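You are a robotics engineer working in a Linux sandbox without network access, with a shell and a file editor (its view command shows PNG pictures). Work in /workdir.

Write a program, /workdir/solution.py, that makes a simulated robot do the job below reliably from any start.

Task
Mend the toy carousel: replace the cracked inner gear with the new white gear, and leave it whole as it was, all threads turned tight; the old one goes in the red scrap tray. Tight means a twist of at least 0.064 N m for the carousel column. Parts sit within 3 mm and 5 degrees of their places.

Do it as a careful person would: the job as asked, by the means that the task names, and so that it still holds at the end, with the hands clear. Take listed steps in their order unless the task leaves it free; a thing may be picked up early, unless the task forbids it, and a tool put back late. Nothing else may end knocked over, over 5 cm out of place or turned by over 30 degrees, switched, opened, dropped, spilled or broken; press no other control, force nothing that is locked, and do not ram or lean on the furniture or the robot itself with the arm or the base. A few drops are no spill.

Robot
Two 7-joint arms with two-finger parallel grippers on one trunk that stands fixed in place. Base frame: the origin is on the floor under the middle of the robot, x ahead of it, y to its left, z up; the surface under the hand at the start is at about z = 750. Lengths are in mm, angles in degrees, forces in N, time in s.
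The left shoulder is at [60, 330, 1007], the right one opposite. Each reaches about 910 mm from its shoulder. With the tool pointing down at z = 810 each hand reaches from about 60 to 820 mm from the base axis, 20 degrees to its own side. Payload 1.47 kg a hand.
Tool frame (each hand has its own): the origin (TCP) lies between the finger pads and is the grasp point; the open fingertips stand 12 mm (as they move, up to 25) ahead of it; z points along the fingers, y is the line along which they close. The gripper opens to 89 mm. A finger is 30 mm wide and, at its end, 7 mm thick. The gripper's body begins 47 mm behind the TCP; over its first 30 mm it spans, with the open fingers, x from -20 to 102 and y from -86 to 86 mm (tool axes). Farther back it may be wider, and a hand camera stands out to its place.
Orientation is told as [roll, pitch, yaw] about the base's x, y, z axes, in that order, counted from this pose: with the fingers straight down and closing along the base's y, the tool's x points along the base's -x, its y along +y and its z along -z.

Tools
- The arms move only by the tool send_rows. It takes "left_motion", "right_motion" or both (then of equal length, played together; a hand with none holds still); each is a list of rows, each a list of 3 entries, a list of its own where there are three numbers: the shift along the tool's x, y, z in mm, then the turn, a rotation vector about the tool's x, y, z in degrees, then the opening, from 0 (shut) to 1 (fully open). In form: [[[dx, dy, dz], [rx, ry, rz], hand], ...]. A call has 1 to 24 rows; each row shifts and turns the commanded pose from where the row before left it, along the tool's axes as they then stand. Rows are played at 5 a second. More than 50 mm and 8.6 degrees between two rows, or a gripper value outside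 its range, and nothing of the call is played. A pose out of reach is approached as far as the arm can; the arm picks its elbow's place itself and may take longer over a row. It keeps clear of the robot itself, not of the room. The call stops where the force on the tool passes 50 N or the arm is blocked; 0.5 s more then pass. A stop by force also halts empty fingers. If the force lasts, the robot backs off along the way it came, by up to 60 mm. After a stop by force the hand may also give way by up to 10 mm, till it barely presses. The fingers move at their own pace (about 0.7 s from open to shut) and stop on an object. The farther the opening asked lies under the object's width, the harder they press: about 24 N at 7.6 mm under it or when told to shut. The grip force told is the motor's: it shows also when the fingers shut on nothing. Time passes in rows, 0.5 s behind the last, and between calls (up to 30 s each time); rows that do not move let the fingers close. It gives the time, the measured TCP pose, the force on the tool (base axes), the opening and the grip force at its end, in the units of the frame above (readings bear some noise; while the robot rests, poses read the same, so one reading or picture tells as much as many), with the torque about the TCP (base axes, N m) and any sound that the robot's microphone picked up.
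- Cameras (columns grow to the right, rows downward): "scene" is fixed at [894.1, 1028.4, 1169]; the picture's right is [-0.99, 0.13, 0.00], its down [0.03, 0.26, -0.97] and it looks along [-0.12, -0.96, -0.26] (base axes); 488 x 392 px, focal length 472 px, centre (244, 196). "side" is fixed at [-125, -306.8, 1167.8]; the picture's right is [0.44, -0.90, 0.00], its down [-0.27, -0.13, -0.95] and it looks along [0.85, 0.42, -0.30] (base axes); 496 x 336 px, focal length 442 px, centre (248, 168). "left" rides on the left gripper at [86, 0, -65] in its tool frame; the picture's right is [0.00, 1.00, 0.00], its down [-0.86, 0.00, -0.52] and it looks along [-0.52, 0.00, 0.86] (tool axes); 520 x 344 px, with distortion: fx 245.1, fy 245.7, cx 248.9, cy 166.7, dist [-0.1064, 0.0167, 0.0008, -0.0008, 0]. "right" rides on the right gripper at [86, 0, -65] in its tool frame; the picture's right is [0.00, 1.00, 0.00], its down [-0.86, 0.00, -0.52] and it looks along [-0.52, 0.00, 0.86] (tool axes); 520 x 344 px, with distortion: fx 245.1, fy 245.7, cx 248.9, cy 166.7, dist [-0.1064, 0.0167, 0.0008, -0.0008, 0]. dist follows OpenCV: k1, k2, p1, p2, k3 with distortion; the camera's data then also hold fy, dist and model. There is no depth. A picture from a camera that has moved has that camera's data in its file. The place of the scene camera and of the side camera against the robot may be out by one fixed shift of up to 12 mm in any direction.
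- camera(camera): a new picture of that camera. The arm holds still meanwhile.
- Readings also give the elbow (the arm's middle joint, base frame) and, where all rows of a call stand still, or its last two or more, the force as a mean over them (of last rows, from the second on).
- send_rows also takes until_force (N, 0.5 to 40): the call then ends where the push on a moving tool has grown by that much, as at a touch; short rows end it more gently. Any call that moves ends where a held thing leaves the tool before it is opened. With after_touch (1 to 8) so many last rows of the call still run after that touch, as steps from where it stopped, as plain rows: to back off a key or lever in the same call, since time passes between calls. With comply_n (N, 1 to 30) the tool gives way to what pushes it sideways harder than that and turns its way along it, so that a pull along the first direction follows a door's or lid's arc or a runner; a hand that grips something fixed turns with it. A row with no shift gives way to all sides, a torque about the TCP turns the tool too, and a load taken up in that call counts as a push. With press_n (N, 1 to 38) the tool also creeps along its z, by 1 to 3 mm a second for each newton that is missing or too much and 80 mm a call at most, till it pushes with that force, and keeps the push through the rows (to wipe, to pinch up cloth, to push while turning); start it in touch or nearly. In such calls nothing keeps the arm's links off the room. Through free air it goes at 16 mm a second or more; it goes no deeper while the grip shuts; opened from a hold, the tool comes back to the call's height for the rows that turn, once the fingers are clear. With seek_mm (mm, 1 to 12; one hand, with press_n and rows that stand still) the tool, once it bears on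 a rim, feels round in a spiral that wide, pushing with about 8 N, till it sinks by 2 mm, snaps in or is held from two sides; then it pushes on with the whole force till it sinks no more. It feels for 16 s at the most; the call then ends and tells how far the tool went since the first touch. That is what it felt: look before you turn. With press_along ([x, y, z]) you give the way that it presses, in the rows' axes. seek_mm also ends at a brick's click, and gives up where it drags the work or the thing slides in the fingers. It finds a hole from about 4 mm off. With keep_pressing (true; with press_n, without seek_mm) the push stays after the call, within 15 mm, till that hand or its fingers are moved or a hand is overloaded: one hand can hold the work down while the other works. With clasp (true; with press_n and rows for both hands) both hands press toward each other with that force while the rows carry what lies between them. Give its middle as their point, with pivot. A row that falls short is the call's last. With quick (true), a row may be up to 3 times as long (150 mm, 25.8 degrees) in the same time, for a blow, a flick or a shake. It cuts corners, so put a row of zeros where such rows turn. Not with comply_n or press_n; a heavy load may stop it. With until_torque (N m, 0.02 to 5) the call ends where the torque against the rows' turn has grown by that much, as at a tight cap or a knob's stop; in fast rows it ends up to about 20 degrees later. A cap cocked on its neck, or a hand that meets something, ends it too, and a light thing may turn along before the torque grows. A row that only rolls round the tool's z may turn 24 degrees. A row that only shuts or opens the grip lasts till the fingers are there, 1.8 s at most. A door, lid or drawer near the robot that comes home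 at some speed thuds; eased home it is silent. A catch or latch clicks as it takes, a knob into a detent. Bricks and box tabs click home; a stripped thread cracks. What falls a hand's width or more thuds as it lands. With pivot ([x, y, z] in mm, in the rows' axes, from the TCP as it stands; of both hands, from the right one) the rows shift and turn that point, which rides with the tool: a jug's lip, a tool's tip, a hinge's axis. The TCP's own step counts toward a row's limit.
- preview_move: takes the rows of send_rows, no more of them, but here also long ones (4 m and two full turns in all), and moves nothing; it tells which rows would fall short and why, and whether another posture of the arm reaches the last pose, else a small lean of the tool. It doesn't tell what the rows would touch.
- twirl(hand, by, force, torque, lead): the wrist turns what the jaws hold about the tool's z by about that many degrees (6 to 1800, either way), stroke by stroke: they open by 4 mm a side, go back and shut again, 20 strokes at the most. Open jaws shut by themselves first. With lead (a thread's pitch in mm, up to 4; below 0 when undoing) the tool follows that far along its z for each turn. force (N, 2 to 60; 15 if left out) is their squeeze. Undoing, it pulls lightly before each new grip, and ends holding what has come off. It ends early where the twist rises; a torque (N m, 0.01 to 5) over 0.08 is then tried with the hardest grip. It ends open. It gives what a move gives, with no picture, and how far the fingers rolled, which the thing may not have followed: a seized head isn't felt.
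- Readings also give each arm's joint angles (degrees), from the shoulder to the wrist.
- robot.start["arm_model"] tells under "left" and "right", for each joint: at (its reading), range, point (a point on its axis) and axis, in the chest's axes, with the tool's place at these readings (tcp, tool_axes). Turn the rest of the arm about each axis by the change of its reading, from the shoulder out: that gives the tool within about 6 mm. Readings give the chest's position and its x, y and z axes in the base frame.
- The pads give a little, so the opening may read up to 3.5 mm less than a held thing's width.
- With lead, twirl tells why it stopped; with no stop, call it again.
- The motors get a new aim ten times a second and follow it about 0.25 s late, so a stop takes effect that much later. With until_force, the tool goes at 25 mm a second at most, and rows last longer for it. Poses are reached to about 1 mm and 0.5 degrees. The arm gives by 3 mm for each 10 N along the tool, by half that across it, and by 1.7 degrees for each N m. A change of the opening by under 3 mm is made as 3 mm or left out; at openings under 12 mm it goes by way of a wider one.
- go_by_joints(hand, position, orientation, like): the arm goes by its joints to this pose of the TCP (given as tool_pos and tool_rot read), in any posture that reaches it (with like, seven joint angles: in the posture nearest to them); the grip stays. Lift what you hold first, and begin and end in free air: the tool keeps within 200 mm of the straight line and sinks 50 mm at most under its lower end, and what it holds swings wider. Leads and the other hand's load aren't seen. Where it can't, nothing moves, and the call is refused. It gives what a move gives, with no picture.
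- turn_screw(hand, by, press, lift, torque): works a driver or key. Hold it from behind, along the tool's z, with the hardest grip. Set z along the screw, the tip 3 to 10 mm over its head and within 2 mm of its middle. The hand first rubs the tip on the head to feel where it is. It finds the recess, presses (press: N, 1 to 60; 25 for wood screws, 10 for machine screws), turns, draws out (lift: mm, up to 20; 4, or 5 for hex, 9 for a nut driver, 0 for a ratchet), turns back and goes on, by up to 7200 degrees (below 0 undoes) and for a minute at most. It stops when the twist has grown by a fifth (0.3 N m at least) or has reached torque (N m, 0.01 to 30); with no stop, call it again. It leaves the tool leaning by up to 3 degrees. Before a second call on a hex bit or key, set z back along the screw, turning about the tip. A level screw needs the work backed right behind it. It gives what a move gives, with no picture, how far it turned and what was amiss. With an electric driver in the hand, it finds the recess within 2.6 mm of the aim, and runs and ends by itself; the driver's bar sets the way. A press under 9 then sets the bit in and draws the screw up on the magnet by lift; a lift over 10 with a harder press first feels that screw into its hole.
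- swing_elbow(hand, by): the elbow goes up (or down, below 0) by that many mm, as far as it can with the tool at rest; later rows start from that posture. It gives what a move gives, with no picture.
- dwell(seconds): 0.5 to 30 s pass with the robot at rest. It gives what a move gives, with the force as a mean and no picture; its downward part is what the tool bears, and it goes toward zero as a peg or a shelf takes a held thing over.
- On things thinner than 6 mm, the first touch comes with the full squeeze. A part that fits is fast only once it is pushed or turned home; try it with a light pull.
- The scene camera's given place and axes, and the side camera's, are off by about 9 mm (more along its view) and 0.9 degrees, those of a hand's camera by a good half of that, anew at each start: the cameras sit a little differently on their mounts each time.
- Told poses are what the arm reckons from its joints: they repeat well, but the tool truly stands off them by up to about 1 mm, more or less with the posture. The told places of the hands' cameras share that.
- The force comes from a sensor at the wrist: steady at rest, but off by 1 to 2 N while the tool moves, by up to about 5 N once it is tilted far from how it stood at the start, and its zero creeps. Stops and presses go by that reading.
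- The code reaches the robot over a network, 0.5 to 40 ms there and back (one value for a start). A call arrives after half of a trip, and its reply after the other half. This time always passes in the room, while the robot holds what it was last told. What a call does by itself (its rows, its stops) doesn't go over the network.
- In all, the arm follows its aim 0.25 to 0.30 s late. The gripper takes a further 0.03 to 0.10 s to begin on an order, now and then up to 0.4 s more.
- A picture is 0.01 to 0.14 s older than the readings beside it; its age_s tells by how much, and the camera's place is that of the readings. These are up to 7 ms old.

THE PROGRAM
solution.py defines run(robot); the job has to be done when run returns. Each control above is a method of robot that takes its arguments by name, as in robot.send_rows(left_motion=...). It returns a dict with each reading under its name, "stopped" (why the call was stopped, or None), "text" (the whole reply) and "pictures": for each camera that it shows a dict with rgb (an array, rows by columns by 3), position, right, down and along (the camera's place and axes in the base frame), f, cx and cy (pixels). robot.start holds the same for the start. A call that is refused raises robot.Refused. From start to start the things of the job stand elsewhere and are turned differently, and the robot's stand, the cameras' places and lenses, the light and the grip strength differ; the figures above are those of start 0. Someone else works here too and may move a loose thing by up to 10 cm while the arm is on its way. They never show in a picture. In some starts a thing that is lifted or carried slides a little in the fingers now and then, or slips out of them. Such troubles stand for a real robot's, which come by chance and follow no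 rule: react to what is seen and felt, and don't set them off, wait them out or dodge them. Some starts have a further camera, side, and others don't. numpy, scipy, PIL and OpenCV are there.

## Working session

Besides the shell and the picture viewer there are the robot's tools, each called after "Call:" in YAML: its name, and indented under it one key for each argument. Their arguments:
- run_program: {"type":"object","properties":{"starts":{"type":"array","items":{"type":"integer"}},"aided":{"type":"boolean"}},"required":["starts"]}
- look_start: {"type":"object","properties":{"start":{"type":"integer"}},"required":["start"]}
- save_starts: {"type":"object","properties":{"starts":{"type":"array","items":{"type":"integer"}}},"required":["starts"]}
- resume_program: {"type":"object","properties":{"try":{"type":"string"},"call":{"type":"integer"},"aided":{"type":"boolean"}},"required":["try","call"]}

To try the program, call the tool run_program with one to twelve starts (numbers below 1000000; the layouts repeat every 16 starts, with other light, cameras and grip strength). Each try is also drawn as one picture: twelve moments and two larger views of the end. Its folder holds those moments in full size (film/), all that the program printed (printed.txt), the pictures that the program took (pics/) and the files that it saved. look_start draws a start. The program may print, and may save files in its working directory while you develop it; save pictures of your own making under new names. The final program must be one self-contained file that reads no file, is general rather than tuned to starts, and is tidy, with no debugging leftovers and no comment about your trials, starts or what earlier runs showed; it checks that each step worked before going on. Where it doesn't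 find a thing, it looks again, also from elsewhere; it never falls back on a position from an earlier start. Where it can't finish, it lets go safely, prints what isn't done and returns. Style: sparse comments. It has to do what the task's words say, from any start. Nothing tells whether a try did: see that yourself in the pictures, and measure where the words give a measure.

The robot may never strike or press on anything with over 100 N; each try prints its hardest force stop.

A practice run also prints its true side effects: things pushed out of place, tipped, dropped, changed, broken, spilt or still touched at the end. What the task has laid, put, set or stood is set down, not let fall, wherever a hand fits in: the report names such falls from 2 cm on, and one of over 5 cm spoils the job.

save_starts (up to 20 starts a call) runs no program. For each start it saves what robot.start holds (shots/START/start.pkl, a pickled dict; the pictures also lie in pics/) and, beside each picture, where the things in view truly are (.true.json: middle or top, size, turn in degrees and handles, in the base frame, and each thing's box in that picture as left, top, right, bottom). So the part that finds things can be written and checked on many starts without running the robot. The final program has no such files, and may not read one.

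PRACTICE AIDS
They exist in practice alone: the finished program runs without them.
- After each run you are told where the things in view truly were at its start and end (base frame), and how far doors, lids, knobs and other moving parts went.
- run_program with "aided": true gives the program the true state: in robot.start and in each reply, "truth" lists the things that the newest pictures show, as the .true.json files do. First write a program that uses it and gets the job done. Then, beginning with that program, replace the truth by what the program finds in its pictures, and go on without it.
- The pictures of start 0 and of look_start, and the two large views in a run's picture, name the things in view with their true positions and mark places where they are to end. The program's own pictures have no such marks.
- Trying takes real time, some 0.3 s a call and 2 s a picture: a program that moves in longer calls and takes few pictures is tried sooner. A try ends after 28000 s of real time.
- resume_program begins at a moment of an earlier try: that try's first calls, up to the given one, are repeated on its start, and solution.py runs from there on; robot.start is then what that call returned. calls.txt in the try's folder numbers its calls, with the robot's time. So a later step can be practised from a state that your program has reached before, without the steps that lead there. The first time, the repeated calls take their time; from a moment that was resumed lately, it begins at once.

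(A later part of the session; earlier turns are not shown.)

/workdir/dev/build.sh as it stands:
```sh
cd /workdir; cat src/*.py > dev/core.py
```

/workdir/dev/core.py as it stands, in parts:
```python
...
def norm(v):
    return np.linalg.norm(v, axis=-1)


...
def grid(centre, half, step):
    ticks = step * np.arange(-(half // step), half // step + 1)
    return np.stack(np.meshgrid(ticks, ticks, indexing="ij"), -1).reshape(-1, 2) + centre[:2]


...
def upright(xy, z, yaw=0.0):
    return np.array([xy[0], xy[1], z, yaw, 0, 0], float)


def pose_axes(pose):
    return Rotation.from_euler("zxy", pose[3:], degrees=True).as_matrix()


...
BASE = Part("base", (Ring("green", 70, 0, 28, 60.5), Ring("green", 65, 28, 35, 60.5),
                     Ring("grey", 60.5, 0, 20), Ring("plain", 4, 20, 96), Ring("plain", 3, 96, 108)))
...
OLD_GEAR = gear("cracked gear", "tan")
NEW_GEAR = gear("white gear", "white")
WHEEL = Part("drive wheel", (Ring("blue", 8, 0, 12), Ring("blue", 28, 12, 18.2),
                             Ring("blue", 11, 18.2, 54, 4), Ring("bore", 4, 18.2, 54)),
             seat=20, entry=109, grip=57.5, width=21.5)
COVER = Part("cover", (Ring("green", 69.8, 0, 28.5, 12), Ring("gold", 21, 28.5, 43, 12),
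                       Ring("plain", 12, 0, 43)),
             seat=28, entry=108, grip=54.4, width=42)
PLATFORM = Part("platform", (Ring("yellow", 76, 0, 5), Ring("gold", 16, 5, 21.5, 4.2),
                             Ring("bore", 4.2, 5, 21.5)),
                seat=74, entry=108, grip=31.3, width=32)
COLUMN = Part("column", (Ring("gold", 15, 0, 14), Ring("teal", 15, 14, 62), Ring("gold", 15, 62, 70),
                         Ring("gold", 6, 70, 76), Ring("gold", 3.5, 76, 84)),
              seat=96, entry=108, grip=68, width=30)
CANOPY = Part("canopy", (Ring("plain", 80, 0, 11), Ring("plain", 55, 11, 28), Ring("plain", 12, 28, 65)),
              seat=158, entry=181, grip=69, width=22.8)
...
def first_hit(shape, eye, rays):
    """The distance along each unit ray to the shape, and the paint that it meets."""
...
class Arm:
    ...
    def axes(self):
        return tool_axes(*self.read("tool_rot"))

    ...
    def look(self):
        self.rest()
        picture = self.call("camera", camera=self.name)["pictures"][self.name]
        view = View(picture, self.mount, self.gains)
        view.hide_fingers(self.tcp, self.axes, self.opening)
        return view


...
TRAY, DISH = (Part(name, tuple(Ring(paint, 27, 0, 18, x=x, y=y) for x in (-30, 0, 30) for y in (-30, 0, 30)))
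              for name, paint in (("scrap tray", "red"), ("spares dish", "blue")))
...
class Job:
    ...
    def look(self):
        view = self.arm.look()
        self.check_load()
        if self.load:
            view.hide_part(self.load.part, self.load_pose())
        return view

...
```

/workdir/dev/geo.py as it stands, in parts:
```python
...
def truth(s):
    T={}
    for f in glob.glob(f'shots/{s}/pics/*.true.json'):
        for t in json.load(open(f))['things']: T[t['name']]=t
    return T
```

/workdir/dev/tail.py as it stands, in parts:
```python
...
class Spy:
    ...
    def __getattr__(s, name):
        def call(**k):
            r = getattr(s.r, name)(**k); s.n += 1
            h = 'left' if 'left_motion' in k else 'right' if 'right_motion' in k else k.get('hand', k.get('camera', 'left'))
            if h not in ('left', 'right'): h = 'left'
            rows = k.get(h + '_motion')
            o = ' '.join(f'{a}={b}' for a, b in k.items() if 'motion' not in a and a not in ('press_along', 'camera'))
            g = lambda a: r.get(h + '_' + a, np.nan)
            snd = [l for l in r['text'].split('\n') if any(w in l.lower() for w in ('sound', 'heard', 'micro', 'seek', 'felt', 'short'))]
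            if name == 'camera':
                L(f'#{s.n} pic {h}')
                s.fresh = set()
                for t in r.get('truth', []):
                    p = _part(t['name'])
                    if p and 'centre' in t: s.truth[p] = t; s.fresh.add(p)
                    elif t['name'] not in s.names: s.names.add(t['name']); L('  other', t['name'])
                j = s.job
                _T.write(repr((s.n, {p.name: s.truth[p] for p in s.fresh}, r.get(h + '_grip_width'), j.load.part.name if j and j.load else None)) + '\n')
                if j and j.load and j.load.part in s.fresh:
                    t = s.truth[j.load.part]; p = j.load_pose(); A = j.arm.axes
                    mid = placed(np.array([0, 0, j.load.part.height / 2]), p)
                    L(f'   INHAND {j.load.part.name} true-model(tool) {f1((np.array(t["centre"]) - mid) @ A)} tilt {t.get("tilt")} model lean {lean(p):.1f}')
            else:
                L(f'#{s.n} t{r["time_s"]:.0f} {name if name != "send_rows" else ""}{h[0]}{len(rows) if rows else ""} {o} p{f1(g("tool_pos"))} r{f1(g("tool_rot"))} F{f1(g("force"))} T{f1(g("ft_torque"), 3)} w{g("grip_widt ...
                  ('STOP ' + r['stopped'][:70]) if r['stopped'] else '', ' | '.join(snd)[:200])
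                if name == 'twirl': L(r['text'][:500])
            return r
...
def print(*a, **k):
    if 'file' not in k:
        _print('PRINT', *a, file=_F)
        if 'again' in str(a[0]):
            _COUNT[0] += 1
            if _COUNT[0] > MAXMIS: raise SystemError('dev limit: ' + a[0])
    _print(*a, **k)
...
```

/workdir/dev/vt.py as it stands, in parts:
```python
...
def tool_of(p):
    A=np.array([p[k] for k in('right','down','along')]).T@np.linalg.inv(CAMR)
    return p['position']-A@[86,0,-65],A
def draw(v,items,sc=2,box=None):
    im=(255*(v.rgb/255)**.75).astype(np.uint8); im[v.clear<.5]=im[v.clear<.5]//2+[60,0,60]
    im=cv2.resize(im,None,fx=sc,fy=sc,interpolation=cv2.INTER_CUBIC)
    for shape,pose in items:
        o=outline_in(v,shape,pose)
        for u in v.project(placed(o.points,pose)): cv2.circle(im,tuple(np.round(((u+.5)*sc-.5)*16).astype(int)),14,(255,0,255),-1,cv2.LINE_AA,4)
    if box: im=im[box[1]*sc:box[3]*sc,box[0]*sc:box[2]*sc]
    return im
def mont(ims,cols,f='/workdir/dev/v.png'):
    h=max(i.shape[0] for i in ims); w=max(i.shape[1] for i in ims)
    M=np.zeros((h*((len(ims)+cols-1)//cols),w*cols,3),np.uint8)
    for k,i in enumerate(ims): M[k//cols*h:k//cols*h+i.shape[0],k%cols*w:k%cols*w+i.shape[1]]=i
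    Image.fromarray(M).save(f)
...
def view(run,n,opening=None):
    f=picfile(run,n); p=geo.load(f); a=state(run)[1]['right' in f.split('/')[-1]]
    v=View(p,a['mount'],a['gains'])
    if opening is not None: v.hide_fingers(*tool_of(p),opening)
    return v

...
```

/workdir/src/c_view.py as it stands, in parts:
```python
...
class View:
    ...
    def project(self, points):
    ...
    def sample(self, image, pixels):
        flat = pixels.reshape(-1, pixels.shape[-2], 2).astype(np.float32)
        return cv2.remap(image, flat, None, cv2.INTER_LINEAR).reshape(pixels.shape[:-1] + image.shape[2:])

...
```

```bash
cd /workdir; tail -8 runs/017_start4/log.txt | cut -c1-170; for s in 1 2; do echo == $s; grep -E "^===|   see|INHAND|PRINT|score 0.[0-4]" runs/017_start$s/log.txt | sed 's/ true \[.*\] yaw/ yaw/; s/true-model(tool)//; s/model lean/ml/; s/^ *//' | awk '/^=== remove column/{c=1} /^=== remove platform/{c=0} !(c && /spot|see/)' | cut -c1-100; done | head -150
```

```text
#51 t75 l1  p[569.4 -88.7 1029.6] r[0.1 -0.1 40.7] F[0.2 0.2 0.1] T[-0.040 0.030 0.000] w88.7 f0.1  
#52 t76 l5  p[568.9 -88.7 1028.9] r[0.0 -0.1 140.9] F[0.0 0.2 -0.3] T[-0.030 0.000 -0.010] w88.7 f0.1  
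#53 t78 l5  p[640.3 -137.7 1029.2] r[-0.1 29.9 140.9] F[0.3 0.1 0.3] T[-0.010 0.060 -0.020] w88.7 f0.0  
#54 t79 l1  p[640.3 -137.8 1029.4] r[-0.1 30.0 140.9] F[-0.1 0.1 0.2] T[0.000 0.000 0.010] w88.7 f0.0  
#55 pic left
     spot plain r24 [637.2 -141.8 912.4 10.4 0.1 0.1] score 0.97 0.1s
#56 t82 l14  p[593.1 -105.0 1022.4] r[0.2 9.7 -151.0] F[0.1 0.2 0.1] T[-0.040 0.010 -0.020] w88.7 f0.2  left hand out of reach, approached as far as the arm can: row 10 (
PRINT Not finished: the hand did not get where it was sent (out of reach)
== 1
=== remove canopy at call 32
see canopy True [478.7 371.2 907.4 17.6] moved 0.3 ERR [-0.3 1.2] yaw -72.0 tilt 0
see canopy True [478.7 370.7 907.4 17.6] moved 0.5 ERR [-0.3 0.7] yaw -72.0 tilt 0
INHAND canopy  [0.3 -0.3 -1.1] tilt 0 ml 0.0
INHAND canopy  [0.7 0.2 -1.1] tilt 0 ml 0.4
see canopy True [703.2 196.1 748.7 -0.2] moved 0.5 ERR [0.2 1.1] yaw -90.0 tilt 0
=== remove column at call 57
INHAND column  [0.6 -0.0 -0.3] tilt 0 ml 0.0
INHAND column  [0.4 0.5 2.9] tilt 0 ml 0.1
=== remove platform at call 175
see platform True [478.9 374.9 823.3 13.7] moved 0.2 ERR [-0.1 0.9] yaw -75.0 tilt 0
see platform True [478.9 374.5 823.7 9.6] moved 0.4 ERR [-0.1 0.5] yaw -75.0 tilt 0
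INHAND platform  [1.3 0.2 -20.6] tilt 0 ml 0.0
INHAND platform  [0.5 -0.3 -20.7] tilt 0 ml 0.3
see platform True [382.0 52.1 749.3 4.4] moved 0.7 ERR [-0.0 1.1] yaw -85.0 tilt 0
=== remove cover at call 198
see cover True [478.9 374.5 776.9 17.6] moved 0.0 ERR [-1.1 0.5] yaw -75.0 tilt 0
see cover True [478.5 374.4 777.3 17.6] moved 0.4 ERR [-1.5 0.4] yaw -75.0 tilt 0
INHAND cover  [1.4 -0.1 -0.2] tilt 0 ml 0.0
INHAND cover  [-0.3 0.2 -0.4] tilt 0 ml 0.0
see cover True [375.4 722.6 749.3 62.8] moved 0.6 ERR [0.4 0.6] yaw -26.0 tilt 0
=== remove drive wheel at call 224
spot blue r24 [478.8 374.6 768.5 17.6 0.0 0.0] score 0.49 0.2s
see drive wheel True [478.8 374.6 768.5 17.6] moved 0.3 ERR [-1.2 0.6] yaw -75.0 tilt 0
spot blue r8 [478.8 374.8 768.6 17.6 0.0 0.0] score 0.36 0.1s
see drive wheel True [478.8 374.8 768.6 17.6] moved 0.2 ERR [-1.2 0.8] yaw -75.0 tilt 0
INHAND drive wheel  [0.1 0.5 -1.4] tilt 0 ml 0.0
INHAND drive wheel  [0.5 0.5 -0.9] tilt 0 ml 0.3
see drive wheel True [366.8 483.9 749.2 38.1] moved 0.6 ERR [-0.2 -0.1] yaw -53.0 tilt 0
=== scrap cracked gear at call 250
spot green r24 [478.8 374.8 748.5 17.6 0.0 0.0] score 0.36 0.1s
see base True [478.6 374.8 748.1 286.6] moved 0.2 ERR [-1.4 0.8] yaw -75.0 tilt 0
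spot tan r2 [489.8 341.0 769.5 17.6 0.0 0.0] score 0.46 0.0s
see cracked gear True [489.8 341.0 769.5 17.6] moved 50.2 ERR [0.8 2.0] yaw -75.0 tilt 0
see base True [479.1 375.4 748.8 285.3] moved 0.8 ERR [-0.9 1.4] yaw -75.0 tilt 0
see cracked gear True [488.4 341.4 769.3 17.6] moved 1.4 ERR [-0.6 2.4] yaw -75.0 tilt 0
see base True [479.5 375.7 748.7 285.1] moved 0.5 ERR [-0.5 1.7] yaw -75.0 tilt 0
see cracked gear True [489.1 340.7 769.4 17.6] moved 1.0 ERR [0.1 1.7] yaw -75.0 tilt 0
INHAND cracked gear  [1.8 -0.2 -1.3] tilt 0 ml 0.1
INHAND cracked gear  [1.6 0.2 -0.7] tilt 0 ml 0.1
spot green r8 [479.5 375.7 748.7 285.1 0.0 0.0] score 0.00 0.0s
see base False [479.5 375.7 748.7 285.1] moved 0.0 ERR [-0.5 1.7] yaw -75.0 tilt 0
INHAND cracked gear  [1.6 -0.3 -1.4] tilt 0 ml 0.4
see cracked gear True [532.8 148.2 753.1 71.2] moved 1.0 ERR [-1.2 1.2] yaw -25.0 tilt 0
=== fit white gear at call 286
see white gear True [475.0 582.5 753.5 0.0] moved 1.9 ERR [-1.0 0.5] yaw -85.0 tilt 0
see white gear True [474.1 582.4 753.2 0.0] moved 0.9 ERR [-1.9 0.4] yaw -85.0 tilt 0
INHAND white gear  [1.3 -0.5 -1.6] tilt 0 ml 0.0
INHAND white gear  [1.6 0.5 -1.9] tilt 0 ml 0.2
spot green r24 [479.5 375.7 748.7 285.1 0.0 0.0] score 0.00 0.0s
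see base False [479.5 375.7 748.7 285.1] moved 0.0 ERR [-0.5 1.7] yaw -75.0 tilt 0
PRINT the carousel is not where it was; trying again
INHAND white gear  [1.7 0.6 -1.8] tilt 0 ml 0.3
see white gear True [353.1 589.3 749.4 9.9] moved 1.5 ERR [-0.9 0.3] yaw -74.0 tilt 0
see white gear True [352.7 589.1 749.4 9.9] moved 0.5 ERR [-1.3 0.1] yaw -74.0 tilt 0
see white gear True [352.5 588.5 749.2 9.9] moved 0.6 ERR [-1.5 -0.5] yaw -74.0 tilt 0
INHAND white gear  [1.5 0.1 -1.4] tilt 0 ml 0.0
INHAND white gear  [1.0 0.2 3.4] tilt 1 ml 0.0
see base True [479.7 375.5 748.7 284.6] moved 0.3 ERR [-0.3 1.5] yaw -75.0 tilt 0
INHAND white gear  [1.0 -0.6 3.9] tilt 1 ml 0.1
PRINT the white gear did not go onto its seat; trying again
INHAND white gear  [1.2 -0.2 0.5] tilt 0 ml 0.1
see white gear True [350.9 587.7 749.4 9.7] moved 1.3 ERR [-1.1 -0.3] yaw -71.0 tilt 0
see white gear True [351.1 588.0 749.6 9.7] moved 0.4 ERR [-0.9 -0.0] yaw -71.0 tilt 0
see white gear True [351.9 588.0 749.7 9.7] moved 0.7 ERR [-0.1 0.0] yaw -71.0 tilt 0
INHAND white gear  [0.1 0.0 -1.0] tilt 0 ml 0.0
INHAND white gear  [0.1 -0.3 -0.3] tilt 0 ml 0.1
see base True [476.9 375.0 748.8 283.5] moved 2.9 ERR [-0.1 1.0] yaw -76.0 tilt 0
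INHAND white gear  [-0.4 0.1 -1.0] tilt 0 ml 0.1
see base True [476.8 374.7 748.7 282.2] moved 0.3 ERR [-0.2 0.7] yaw -76.0 tilt 0
see white gear True [485.9 339.4 769.5 -107.3] moved 1.8 ERR [-0.1 1.4] yaw 172.0 tilt 0
=== fit drive wheel at call 402
see drive wheel True [366.5 484.3 749.3 38.1] moved 0.5 ERR [-0.5 0.3] yaw -53.0 tilt 0
see drive wheel True [367.6 484.1 749.3 38.1] moved 1.1 ERR [0.6 0.1] yaw -53.0 tilt 0
INHAND drive wheel  [-1.5 -0.8 -0.7] tilt 0 ml 0.0
INHAND drive wheel  [-1.0 -0.5 -0.8] tilt 1 ml 0.5
spot green r24 [476.5 374.4 748.5 282.2 0.0 0.0] score 0.38 0.1s
see base True [476.5 374.4 748.5 281.8] moved 0.5 ERR [-0.5 0.4] yaw -76.0 tilt 0
INHAND drive wheel  [-1.2 0.1 -1.0] tilt 1 ml 0.5
spot blue r8 [476.9 374.3 768.6 17.1 0.0 0.0] score 0.48 0.1s
see drive wheel True [476.9 374.3 768.6 17.1] moved 1.2 ERR [-0.1 0.3] yaw -61.0 tilt 0
=== fit cover at call 436
spot green r24 [364.5 717.9 748.9 62.8 0.0 0.0] score 0.03 0.1s
see cover False [375.4 722.6 749.3 62.8] moved 0.0 ERR [-45.6 -61.4] yaw -25.0 tilt 0
== 2
=== remove canopy at call 33
see canopy True [656.1 106.8 907.0 19.0] moved 0.1 ERR [0.1 -0.2] yaw -131.0 tilt 0
see canopy True [655.9 107.0 906.9 19.1] moved 0.2 ERR [-0.1 -0.0] yaw -131.0 tilt 0
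INHAND canopy  [-0.0 1.2 -1.7] tilt 1 ml 0.0
INHAND canopy  [0.5 1.1 -2.1] tilt 1 ml 0.3
see canopy True [825.1 401.1 748.8 45.0] moved 0.7 ERR [0.1 0.1] yaw -105.0 tilt 0
=== remove column at call 58
INHAND column  [0.5 1.3 -0.6] tilt 0 ml 0.0
INHAND column  [-0.2 0.7 -1.1] tilt 1 ml 0.2
=== remove platform at call 161
see platform True [656.3 104.7 823.2 50.5] moved 0.2 ERR [-0.7 0.7] yaw -129.0 tilt 0
see platform True [656.3 104.4 823.4 59.5] moved 0.3 ERR [-0.7 0.4] yaw -129.0 tilt 0
INHAND platform  [-0.1 0.8 -20.8] tilt 0 ml 0.0
INHAND platform  [1.3 0.2 -19.1] tilt 0 ml 0.3
see platform True [392.2 -61.5 748.9 -1.3] moved 0.9 ERR [0.2 0.5] yaw 180.0 tilt 0
=== remove cover at call 186
see cover True [656.8 104.5 777.0 19.1] moved 0.5 ERR [-0.2 0.5] yaw -129.0 tilt 0
see cover True [656.2 104.0 776.7 19.1] moved 0.8 ERR [-0.8 -0.0] yaw -129.0 tilt 0
see cover True [657.0 104.3 776.8 19.1] moved 0.8 ERR [-0.0 0.3] yaw -129.0 tilt 0
INHAND cover  [0.0 1.4 -0.7] tilt 0 ml 0.0
INHAND cover  [0.5 1.6 -0.9] tilt 0 ml 0.3
see cover True [712.2 265.6 748.7 13.9] moved 1.2 ERR [-0.8 0.6] yaw -134.0 tilt 0
=== remove drive wheel at call 217
see drive wheel True [656.3 104.4 768.3 19.1] moved 0.6 ERR [0.3 0.4] yaw -129.0 tilt 0
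see drive wheel True [656.2 104.1 768.4 19.1] moved 0.3 ERR [0.2 0.1] yaw -129.0 tilt 0
INHAND drive wheel  [0.8 1.2 -1.6] tilt 0 ml 0.0
INHAND drive wheel  [0.7 0.9 -1.1] tilt 0 ml 0.1
see drive wheel True [496.9 -167.4 749.2 -28.9] moved 1.3 ERR [0.9 0.6] yaw -174.0 tilt 0
=== scrap cracked gear at call 243
see base True [656.4 103.3 748.4 231.8] moved 0.9 ERR [-0.6 0.3] yaw -129.0 tilt 0
spot tan r2 [633.8 74.5 769.1 19.1 0.0 0.0] score 0.35 0.0s
see cracked gear True [633.8 74.5 769.1 19.1] moved 69.7 ERR [-0.2 -0.5] yaw -129.0 tilt 0
see base True [656.9 103.6 748.3 231.6] moved 0.6 ERR [-0.1 0.6] yaw -129.0 tilt 0
spot tan r2 [634.0 74.7 769.2 19.1 0.0 0.0] score 0.38 0.0s
see cracked gear True [634.0 74.7 769.2 19.1] moved 0.2 ERR [-0.0 -0.3] yaw -129.0 tilt 0
see base True [656.8 103.6 748.4 231.6] moved 0.2 ERR [-0.2 0.6] yaw -129.0 tilt 0
spot tan r2 [633.4 73.4 769.2 19.1 0.0 0.0] score 0.22 0.1s
see cracked gear True [634.6 75.7 769.2 19.1] moved 1.2 ERR [0.6 0.7] yaw -129.0 tilt 0
INHAND cracked gear  [-1.1 1.0 -1.5] tilt 0 ml 0.0
INHAND cracked gear  [-1.0 1.0 -0.9] tilt 0 ml 0.1
see base True [657.2 102.8 748.3 231.3] moved 0.9 ERR [0.2 -0.2] yaw -128.0 tilt 0
INHAND cracked gear  [0.5 1.2 -0.9] tilt 0 ml 0.1
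see cracked gear True [607.3 -82.5 752.9 -69.6] moved 0.6 ERR [-0.7 0.5] yaw 140.0 tilt 0
=== fit white gear at call 278
see white gear True [873.8 251.2 753.6 0.0] moved 0.2 ERR [-0.2 0.2] yaw -107.0 tilt 0
see white gear True [873.4 251.3 753.7 0.0] moved 0.4 ERR [-0.6 0.3] yaw -107.0 tilt 0
INHAND white gear  [1.2 1.1 -0.7] tilt 0 ml 0.0
INHAND white gear  [0.8 0.5 0.2] tilt 0 ml 0.1
see white gear True [488.1 74.4 749.6 -25.2] moved 0.6 ERR [0.1 0.4] yaw -139.0 tilt 0
see white gear True [487.9 74.8 749.9 -25.2] moved 0.4 ERR [-0.1 0.8] yaw -139.0 tilt 0
see white gear True [487.6 74.1 749.9 -25.2] moved 0.7 ERR [-0.4 0.1] yaw -139.0 tilt 0
INHAND white gear  [-0.7 0.5 -0.9] tilt 0 ml 0.0
INHAND white gear  [-1.8 0.4 -2.5] tilt 0 ml 0.1
see base True [657.2 103.0 748.4 231.8] moved 0.2 ERR [0.2 0.0] yaw -128.0 tilt 0
INHAND white gear  [-2.7 0.5 -2.8] tilt 0 ml 0.1
see base True [655.5 102.7 748.2 231.0] moved 1.7 ERR [0.5 -0.3] yaw -130.0 tilt 0
spot white r2 [631.2 74.0 769.2 55.8 0.0 0.0] score 0.30 0.0s
see white gear True [631.2 74.0 769.2 55.8] moved 2.9 ERR [-0.8 -1.0] yaw -63.0 tilt 0
=== fit drive wheel at call 334
see drive wheel True [496.8 -167.6 749.1 -28.9] moved 0.2 ERR [0.8 0.4] yaw -174.0 tilt 0
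see drive wheel True [497.4 -168.3 749.2 -28.9] moved 0.9 ERR [1.4 -0.3] yaw -174.0 tilt 0
INHAND drive wheel  [-1.2 1.1 -0.8] tilt 0 ml 0.0
INHAND drive wheel  [-1.1 1.1 -1.4] tilt 0 ml 0.4
see base True [654.9 103.1 747.9 231.0] moved 0.8 ERR [-0.1 0.1] yaw -130.0 tilt 0
```

```bash
cd /workdir; awk '/^=== fit platform/{c=1} c' runs/017_start2/log.txt | grep -v "spot\|other" | sed 's/ true \[.*\] yaw/ yaw/; s/true-model(tool)//; s/ T\[[^]]*\]//' | cut -c1-150 | sed -n 12,75p
```

```text
#404 t487 l10 until_force=4 p[391.7 -61.5 779.9] r[0.1 0.0 134.4] F[-0.5 -0.1 0.0] w51.5 f0.0  
#405 t488 l1  p[391.8 -61.5 780.2] r[0.1 0.0 134.3] F[-0.4 -0.2 0.0] w51.5 f0.1  
#406 pic left
   see platform True [392.0 -61.8 749.4 -1.3] moved 0.2 ERR [0.0 0.2] yaw 180.0 tilt 0
#407 t488 l1  p[391.8 -61.5 780.3] r[0.1 0.0 134.9] F[-0.5 0.0 0.0] w51.5 f0.0  
#408 t489 l1  p[393.0 -62.9 780.3] r[-0.3 -0.3 134.3] F[-0.4 0.0 0.0] w51.5 f0.1  
#409 t490 l1  p[391.9 -61.5 780.2] r[0.1 0.0 134.9] F[-0.3 0.0 -0.1] w51.5 f0.0  
#410 t491 l1  p[391.9 -61.8 781.2] r[-0.2 0.4 134.9] F[-0.6 -0.4 1.7] w31.9 f28.3  
#411 t492 l1  p[391.8 -61.7 781.2] r[-0.2 0.4 134.9] F[-0.7 -0.2 2.8] w31.9 f28.1  
#412 pic left
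   INHAND platform  [1.1 0.8 -21.9] tilt 0 model lean 0.0
#413 t493 l3  p[391.1 -61.9 805.7] r[0.1 0.2 134.8] F[-0.7 0.1 -0.1] w19.6 f0.1 STOP stopped in row 3 (left hand): the held thing left the tool; the c
PRINT the platform slipped out of the fingers; trying again
> back_off
#414 t494 l1  p[391.2 -62.0 805.7] r[0.1 0.2 134.8] F[-0.6 0.2 -0.3] w37.5 f0.2  
#415 t495 l1  p[391.1 -61.2 830.4] r[0.1 0.2 134.8] F[-0.5 0.3 -0.4] w37.5 f0.0  
#416 t496 l1  p[391.2 -61.9 856.0] r[0.1 0.2 134.8] F[-0.3 0.1 0.1] w37.5 f0.0  
> fetch platform
> grasp platform
> hover platform
#417 t497 l1  p[391.6 -61.7 846.6] r[-0.1 0.0 133.6] F[-0.5 -0.3 0.0] w52.1 f0.1  
#418 t498 l1  p[390.8 -62.7 830.3] r[-0.1 0.0 133.6] F[-0.7 0.3 -0.1] w51.5 f0.2  
#419 t498 l1  p[390.7 -62.4 830.4] r[-0.1 0.0 133.6] F[-0.5 0.3 0.0] w51.5 f0.2  
#420 pic left
   see platform True [391.0 -61.6 749.0 -0.9] moved 0.3 ERR [0.0 0.4] yaw 179.0 tilt 0
#421 t500 l1  p[390.9 -61.5 830.6] r[-0.1 0.0 134.1] F[-0.6 0.0 -0.2] w51.5 f0.1  
#422 t502 l11 until_force=4 p[390.8 -61.9 779.4] r[-0.1 0.0 134.1] F[-0.6 0.2 -0.1] w51.5 f0.1  
#423 t503 l1  p[390.8 -62.0 779.9] r[-0.1 0.0 134.1] F[-0.6 0.2 -0.3] w51.5 f0.1  
#424 pic left
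   see platform True [391.1 -61.4 749.5 -0.7] moved 0.3 ERR [0.1 0.6] yaw 179.0 tilt 0
#425 t504 l1  p[391.0 -61.0 780.0] r[-0.1 0.0 134.1] F[-0.6 0.2 0.2] w51.5 f0.0  
#426 t505 l1  p[391.0 -61.0 780.0] r[-0.1 0.0 134.1] F[-0.5 0.2 0.0] w51.5 f0.1  
#427 t506 l1  p[390.8 -61.8 780.0] r[-0.1 0.0 134.1] F[-0.5 -0.1 -0.4] w51.5 f0.0  
#428 t507 l1  p[391.5 -61.9 781.2] r[0.3 0.1 134.1] F[-0.1 -0.1 2.1] w31.9 f27.6  
#429 t508 l1  p[391.3 -61.8 781.2] r[0.2 0.1 134.1] F[-0.4 -0.2 2.4] w31.9 f27.7  
#430 pic left
   INHAND platform  [-0.0 1.0 -20.8] tilt 0 model lean 0.1
#431 t509 l3  p[391.1 -61.2 804.6] r[0.2 0.0 134.1] F[-0.6 0.3 -1.6] w31.9 f27.5  
> line_up platform
#432 t510 l3  p[391.9 -60.9 898.8] r[0.2 0.0 134.1] F[-0.3 0.1 -1.5] w31.9 f27.8  
#433 t512 l9  p[612.0 90.0 897.2] r[0.3 0.0 -166.0] F[-0.7 0.2 -1.1] w31.9 f27.7  
#434 t513 l1  p[612.0 90.5 897.5] r[0.3 0.0 -166.1] F[-0.6 0.0 -1.5] w31.9 f27.7  
#435 pic left
   INHAND platform  [-0.6 1.1 -17.5] tilt 0 model lean 0.1
   see cover False [654.6 101.8 776.7 18.8] moved 0.0 ERR [-0.4 -0.2] yaw -130.0 tilt 0
PRINT the carousel is not where it was; trying again
> back_off
#436 t514 l1  p[612.7 90.7 922.6] r[-0.3 -0.3 -165.6] F[-0.3 -0.1 -1.1] w31.9 f27.7  
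#437 t515 l1  p[612.6 90.1 948.0] r[-0.2 -0.1 -166.0] F[-0.3 0.4 -1.0] w31.9 f27.7  
> set_down
#438 t517 l7  p[712.7 266.5 895.3] r[0.2 0.1 174.7] F[-0.5 -0.2 -1.3] w31.9 f28.1  
#439 t518 l4  p[712.5 267.6 802.7] r[0.1 0.0 174.5] F[-0.7 0.1 -1.4] w31.9 f28.1  
#440 t519 l1  p[712.3 267.6 802.8] r[0.1 0.0 174.3] F[-0.5 0.0 -1.4] w31.9 f28.5  
#441 pic left
   INHAND platform  [-0.4 1.7 -17.2] tilt 0 model lean 0.2
#442 t521 l10 until_force=3 p[712.7 267.5 785.5] r[0.1 0.0 174.3] F[-0.5 0.2 0.7] w31.9 f28.2 STOP stopped in row 8 (left hand): the force on the tool
#443 t522 l4 until_force=3 p[712.6 267.5 785.5] r[0.1 0.0 174.3] F[-0.7 0.0 -0.1] w31.9 f27.5 STOP stopped in row 3 (left hand): the force on the tool
#444 t524 l1  p[712.6 267.4 785.5] r[-0.4 0.0 174.3] F[-0.7 0.0 -0.4] w50.4 f0.1  
#445 t525 l1  p[712.5 267.6 809.2] r[-0.4 0.0 174.3] F[-0.6 0.3 -0.3] w50.4 f0.0  
#446 t526 l1  p[712.5 267.6 835.1] r[-0.4 0.1 174.3] F[-0.6 -0.2 -0.1] w50.4 f0.0  
#447 t527 l1  p[712.3 267.7 834.7] r[-0.4 0.0 174.3] F[-0.6 -0.2 -0.1] w50.4 f0.1  
#448 pic left
   see platform True [711.0 266.9 749.2 39.6] moved 1.0 ERR [0.0 -0.1] yaw -141.0 tilt 0
> fetch platform
```

```bash
cd /workdir; for s in 1 2; do awk '/^> slide_on/{c=1;print "--"} /^(PRINT|#[0-9]* pic)/{c=0} c' runs/017_start$s/log.txt | sed 's/ T\[[^]]*\]//; s/ r\[[^]]*\]//; s/stopped in row [0-9]* (left hand): the force on the tool changed by as much//' | cut -c1-260; done
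```

```text
--
> slide_on white gear
#346 t383 l12 until_force=3 p[488.9 340.2 808.4] F[0.4 -0.7 -0.8] w13.2 f20.2 STOP stopped in row 10 (left hand): the force on the tool changed by as muc 
#347 t384 l4 until_force=3 p[489.2 340.3 807.8] F[0.4 -0.2 -0.3] w13.2 f19.8 STOP  
#348 t391 l2 press_n=6 seek_mm=4 p[489.8 340.2 807.6] F[0.3 -0.6 -0.3] w13.2 f20.2 STOP stopped in row 2 (left hand): it sank and bears again, or is held from 
#349 t392 l4 until_force=3 p[490.0 340.3 807.6] F[0.2 -0.3 -0.2] w13.2 f19.9 STOP  
#350 t393 l4 until_force=3 p[489.7 340.2 807.6] F[0.3 0.0 -0.8] w13.2 f19.2 STOP  
#351 t394 l4 press_n=3 p[489.9 339.9 807.5] F[-1.6 0.4 4.1] w13.2 f20.1  
#352 t395 l4 until_force=3 p[489.8 339.7 807.5] F[-0.1 -0.1 0.2] w13.2 f20.1 STOP  
#353 t396 l4 until_force=3 p[489.9 339.8 807.5] F[0.4 0.1 -0.7] w13.2 f19.6 STOP  
#354 t403 l2 press_n=6 seek_mm=4 p[484.5 339.4 807.4] F[-0.2 0.1 0.3] w13.2 f20.3 STOP stopped in row 2 (left hand): it sank and bears again, or is held from 
#355 t404 l4 until_force=3 p[484.9 339.1 807.4] F[0.2 0.1 -0.2] w13.2 f19.6 STOP  
#356 t405 l4 until_force=3 p[484.9 339.2 807.3] F[0.4 0.0 -0.8] w13.2 f19.9 STOP  
#357 t406 l4 press_n=3 p[485.3 339.3 807.4] F[-1.6 0.4 2.8] w13.2 f19.9  
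--
> slide_on white gear
#394 t447 l12 until_force=3 p[485.5 340.0 824.8] F[0.0 0.2 -0.7] w13.2 f19.8 STOP  
#395 t448 l10 until_force=3 p[485.5 339.9 824.8] F[-0.4 0.2 -0.1] w13.2 f20.0 STOP  
#396 t455 l2 press_n=6 seek_mm=4 p[485.7 337.4 802.7] F[-0.5 -0.2 -0.4] w13.2 f20.3 STOP stopped in row 2 (left hand): it sank and bears again, or is held from 
#397 t456 l3 until_force=3 p[485.9 337.4 802.7] F[-0.6 -0.1 -0.6] w13.2 f19.9 STOP  
#398 t457 l1  p[485.9 337.4 802.7] F[-0.5 -0.3 -0.8] w31.5 f0.2  
#399 t458 l1  p[485.7 337.6 828.0] F[-0.4 0.2 -0.7] w31.5 f0.1  
#400 t459 l1  p[486.0 337.8 852.7] F[-0.6 -0.2 0.2] w31.5 f0.0  
#401 t460 l1  p[486.1 337.7 852.5] F[0.0 0.1 -0.1] w31.5 f0.1  
--
> slide_on drive wheel
#428 t486 l24 until_force=3 p[477.1 374.3 903.7] F[-0.2 0.4 -0.1] w21.6 f19.9 STOP  
#429 t487 l24 until_force=3 p[477.2 374.3 903.7] F[-0.1 0.4 -0.4] w21.6 f20.7 STOP  
#430 t498 l2 press_n=6 seek_mm=4 p[479.1 373.9 829.7] F[-0.1 -0.1 -0.8] w20.4 f20.0  
#431 t499 l3 until_force=3 p[478.9 373.8 827.0] F[-0.3 0.2 0.0] w20.4 f19.9 STOP  
#432 t500 l1  p[478.9 373.8 826.9] F[-0.2 0.2 -0.4] w39.6 f0.1  
#433 t501 l1  p[477.8 373.9 851.9] F[0.0 0.3 -0.8] w39.6 f0.0  
#434 t502 l1  p[478.4 373.8 876.8] F[-0.4 -0.1 0.0] w39.6 f0.0  
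#435 t503 l1  p[478.4 374.0 876.7] F[-0.5 -0.2 -0.5] w39.6 f0.1  
--
> slide_on white gear
#326 t384 l12 until_force=3 p[634.9 76.1 812.4] F[0.0 0.8 -0.9] w13.2 f27.5 STOP  
#327 t385 l6 until_force=3 p[634.8 75.5 808.2] F[0.6 0.9 -0.7] w13.2 f27.8 STOP  
#328 t392 l2 press_n=6 seek_mm=4 p[632.5 76.9 801.1] F[-0.5 0.4 0.7] w13.2 f28.0 STOP stopped in row 2 (left hand): it sank and bears again, or is held from 
#329 t393 l2 until_force=3 p[632.7 76.6 801.1] F[-0.1 0.1 0.0] w13.2 f28.2 STOP  
#330 t394 l1  p[632.8 77.3 801.6] F[-0.5 -0.4 0.9] w31.6 f0.0  
#331 t395 l1  p[632.0 77.5 825.4] F[-0.1 0.2 -0.1] w31.6 f0.1  
#332 t396 l1  p[632.7 77.2 850.5] F[-0.3 -0.1 0.0] w31.6 f0.0  
#333 t397 l1  p[632.6 77.5 849.9] F[-0.3 -0.1 -0.2] w31.6 f0.0  
--
> slide_on drive wheel
#359 t425 l24 until_force=3 p[655.5 103.5 903.3] F[-0.1 -0.3 0.2] w21.6 f28.3 STOP  
#360 t426 l24 until_force=3 p[655.9 103.5 903.3] F[-0.1 0.0 0.2] w21.6 f27.9 STOP  
#361 t435 l2 press_n=6 seek_mm=4 p[656.9 104.2 826.6] F[-0.4 0.0 0.8] w21.6 f27.8 STOP stopped in row 2 (left hand): it sank and bears again, or is held from 
#362 t436 l2 until_force=3 p[656.8 104.2 826.6] F[-0.8 0.0 0.2] w21.6 f27.7 STOP  
#363 t437 l1  p[656.8 104.2 826.5] F[-0.6 -0.1 0.1] w39.5 f0.0  
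#364 t438 l1  p[657.0 103.7 850.5] F[-0.7 0.0 -0.3] w39.5 f0.0  
#365 t438 l1  p[656.9 104.1 876.6] F[-0.3 -0.1 0.1] w39.5 f0.0  
#366 t439 l1  p[656.9 104.1 876.4] F[-0.4 0.2 0.0] w39.5 f0.1  
--
> slide_on cover
#391 t470 l24 until_force=3 p[656.0 102.8 845.3] F[-0.8 0.3 -1.1] w41.7 f27.7  
#392 t472 l7 until_force=3 p[655.5 102.9 831.3] F[-0.5 0.0 -0.9] w41.7 f28.6 STOP  
#393 t473 l1  p[655.6 102.8 831.6] F[-0.3 0.1 0.1] w59.6 f0.0  
#394 t474 l1  p[655.5 103.3 856.3] F[-0.6 0.2 0.1] w59.9 f0.0  
#395 t475 l1  p[655.6 102.7 880.6] F[-0.8 0.4 -0.2] w59.6 f0.1  
#396 t476 l1  p[655.6 102.7 880.8] F[-0.6 0.1 -0.1] w59.6 f0.0  
```

```bash
cd /workdir; cat >> src/c_view.py <<'EOF'
class GripPrint:
    """How a held part looks right after the grip, so that a later picture shows how far it slid."""

    def __init__(self, view, shape, pose, tcp, axes):
        flat = grid(np.zeros(2), 1.1, 0.006)
        rays = np.c_[flat, np.ones(len(flat))] @ view.axes.T
        rays /= norm(rays)[:, None]
        depth, _ = first_hit(shape, (view.eye - pose[:3]) @ pose_axes(pose), rays @ pose_axes(pose))
        points = view.eye + rays * np.minimum(depth, 999)[:, None]
        on = np.isfinite(depth) & (view.sample(view.clear, view.project(points).reshape(-1, 367, 2)).ravel() > 0.9)
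        first = np.flatnonzero(on[:-734])
        pairs = np.vstack([np.c_[first, first + step] for step in (2, 734)])
        pairs = pairs[on[pairs[:, 1]] & (abs(np.diff(np.minimum(depth, 999)[pairs])[:, 0]) < 12)]
        pairs = pairs[np.random.default_rng(0).permutation(len(pairs))[:20000]]
        self.points = (points[pairs.T] - tcp) @ axes
        strongest = np.argsort(-norm(self.steps(view, tcp, axes, np.zeros((1, 2)))[0]))[:1500]
        self.points = self.points[:, strongest]
        self.look = self.steps(view, tcp, axes, np.zeros((1, 2)))[0]

    def steps(self, view, tcp, axes, slides):
        shifts = np.insert(slides, 1, 0, axis=1)[:, None, None]
        level = np.log(cv2.GaussianBlur(view.rgb, (0, 0), 0.9) + 20)
        ends = view.sample(level, view.project((self.points + shifts) @ axes.T + tcp))
        return np.tanh(3 * (ends[:, 1] - ends[:, 0]))

    def slide(self, view, tcp, axes):
        """The part's shift in the tool's axes, and how well the two pictures agree then."""
        best = np.array([0.0, 3.0])
        for half, step in ((12, 1.0), (1.3, 0.25)):
            slides = grid(best, half, step)
            steps = self.steps(view, tcp, axes, slides).reshape(len(slides), -1)
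            match = steps @ self.look.ravel() / (norm(steps) * norm(self.look.ravel()) + 1e-9)
            best = slides[match.argmax()]
        return np.insert(best, 1, 0), match.max()


EOF
sh dev/build.sh; cat >> dev/vt.py <<'EOF'
ALL={p.name:p for p in (BASE,OLD_GEAR,NEW_GEAR,WHEEL,COVER,PLATFORM,COLUMN,CANOPY,TRAY,DISH)}
def truths(run): return [eval(l) for l in open(f'/workdir/runs/{run}/truth.txt')]
def tpose(t): return upright(t['centre'],t['foot_top_z'][0],t['yaw'])
EOF
cat > dev/t7.py <<'EOF'
from vt import *
for run in sys.argv[1:]:
    ref=None
    for n,T,w,load in truths(run):
        if not load: ref=None; continue
        if load not in T: continue
        v=view(run,n,w); tcp,A=tool_of(v.picture); p=tpose(T[load]); rel=(p[:3]-tcp)@A; t=time.time()
        if ref is None: ref=GripPrint(v,ALL[load].shape,p,tcp,A); rel0=rel; print(f'\n{run[-2:]} {load} #{n}',end=': '); continue
        d,m=ref.slide(v,tcp,A); print(f'{d[0]:.1f},{d[2]:.1f} ({(rel-rel0)[0]:.1f},{(rel-rel0)[2]:.1f}) {m:.2f}',end=' | ')
print(time.time()-t)
EOF
python dev/t7.py 017_start1 017_start2
```

```text
t1 canopy #46: -0.2,0.2 (0.6,-0.1) 0.97 | 
t1 column #71: 
t1 column #168: 
t1 platform #187: -0.2,0.2 (-0.3,-1.0) 0.86 | 
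t1 cover #213: -0.5,0.2 (-1.9,0.8) 0.67 | 
t1 drive wheel #239: 0.2,-0.2 (-0.1,0.1) 0.65 | 
t1 cracked gear #271: 0.5,-0.2 (-0.2,-0.4) 0.76 | 2.2,2.0 (-1.0,0.3) 0.42 | 
t1 white gear #301: -1.0,0.8 (1.4,-0.2) 0.79 | 0.2,-0.2 (0.3,-0.1) 0.93 | 
t1 white gear #333: -4.0,7.5 (1.0,4.5) 0.55 | -3.8,7.2 (0.7,5.4) 0.55 | -1.5,2.8 (-0.4,1.8) 0.76 | 
t1 white gear #381: -0.5,0.2 (1.3,-0.5) 0.70 | -0.5,0.2 (0.8,0.1) 0.71 | 
t1 drive wheel #416: -2.0,2.8 (0.8,0.0) 0.77 | -2.0,2.5 (0.4,0.7) 0.77 | 
t2 canopy #47: 0.2,-0.2 (1.1,0.1) 0.97 | 
t2 column #70: 
t2 column #155: 
t2 platform #174: 1.2,-0.8 (0.3,1.8) 0.65 | 
t2 cover #206: 0.2,-0.5 (0.2,0.8) 0.74 | 
t2 drive wheel #232: -1.5,2.5 (-0.6,0.3) 0.61 | 
t2 cracked gear #263: 0.0,0.2 (0.5,-0.6) 0.77 | 3.5,-3.5 (0.3,-0.4) 0.22 | 
t2 white gear #288: 0.5,-0.5 (-0.4,0.1) 0.60 | 
t2 white gear #313: 1.8,-3.2 (0.3,-2.7) 0.34 | 2.0,-3.8 (-0.6,-2.0) 0.35 | 
t2 drive wheel #349: 0.0,0.0 (1.0,0.4) 0.77 | 0.0,0.0 (0.8,-0.2) 0.78 | 
t2 cover #379: 0.2,-0.8 (-0.3,-0.5) 0.71 | 0.0,-0.2 (-0.8,0.2) 0.76 | 
t2 platform #412: 
t2 platform #430: 0.0,4.8 (0.5,5.1) 0.63 | 0.2,3.5 (0.3,4.6) 0.74 | 
t2 platform #463: 0.0,0.0 (-0.2,0.1) 0.74 | 0.4481680393218994
```

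```bash
cd /workdir; cat > /tmp/a.py <<'EOF'
import sys; sys.path.insert(0,'/workdir/dev')
from vt import *
ims=[]
for run,n0,k in (('017_start1',333,3),('017_start2',313,3),('017_start1',416,3),('017_start2',430,3)):
    T=[t for t in truths(run) if t[0]>=n0][:k]; ref=None
    for n,t,w,load in T:
        v=view(run,n,w); tcp,A=tool_of(v.picture); part=ALL[load]
        if ref is None: foot=(tpose(t[load])[:3]-tcp)@A
        ref=1
        p=upright(tcp+A@foot,(tcp+A@foot)[2]); ims.append(draw(v,[(part.shape,p)],3,(180,110,320,240)))
mont(ims,3)
EOF
python /tmp/a.py
```

```text
(no output)
```

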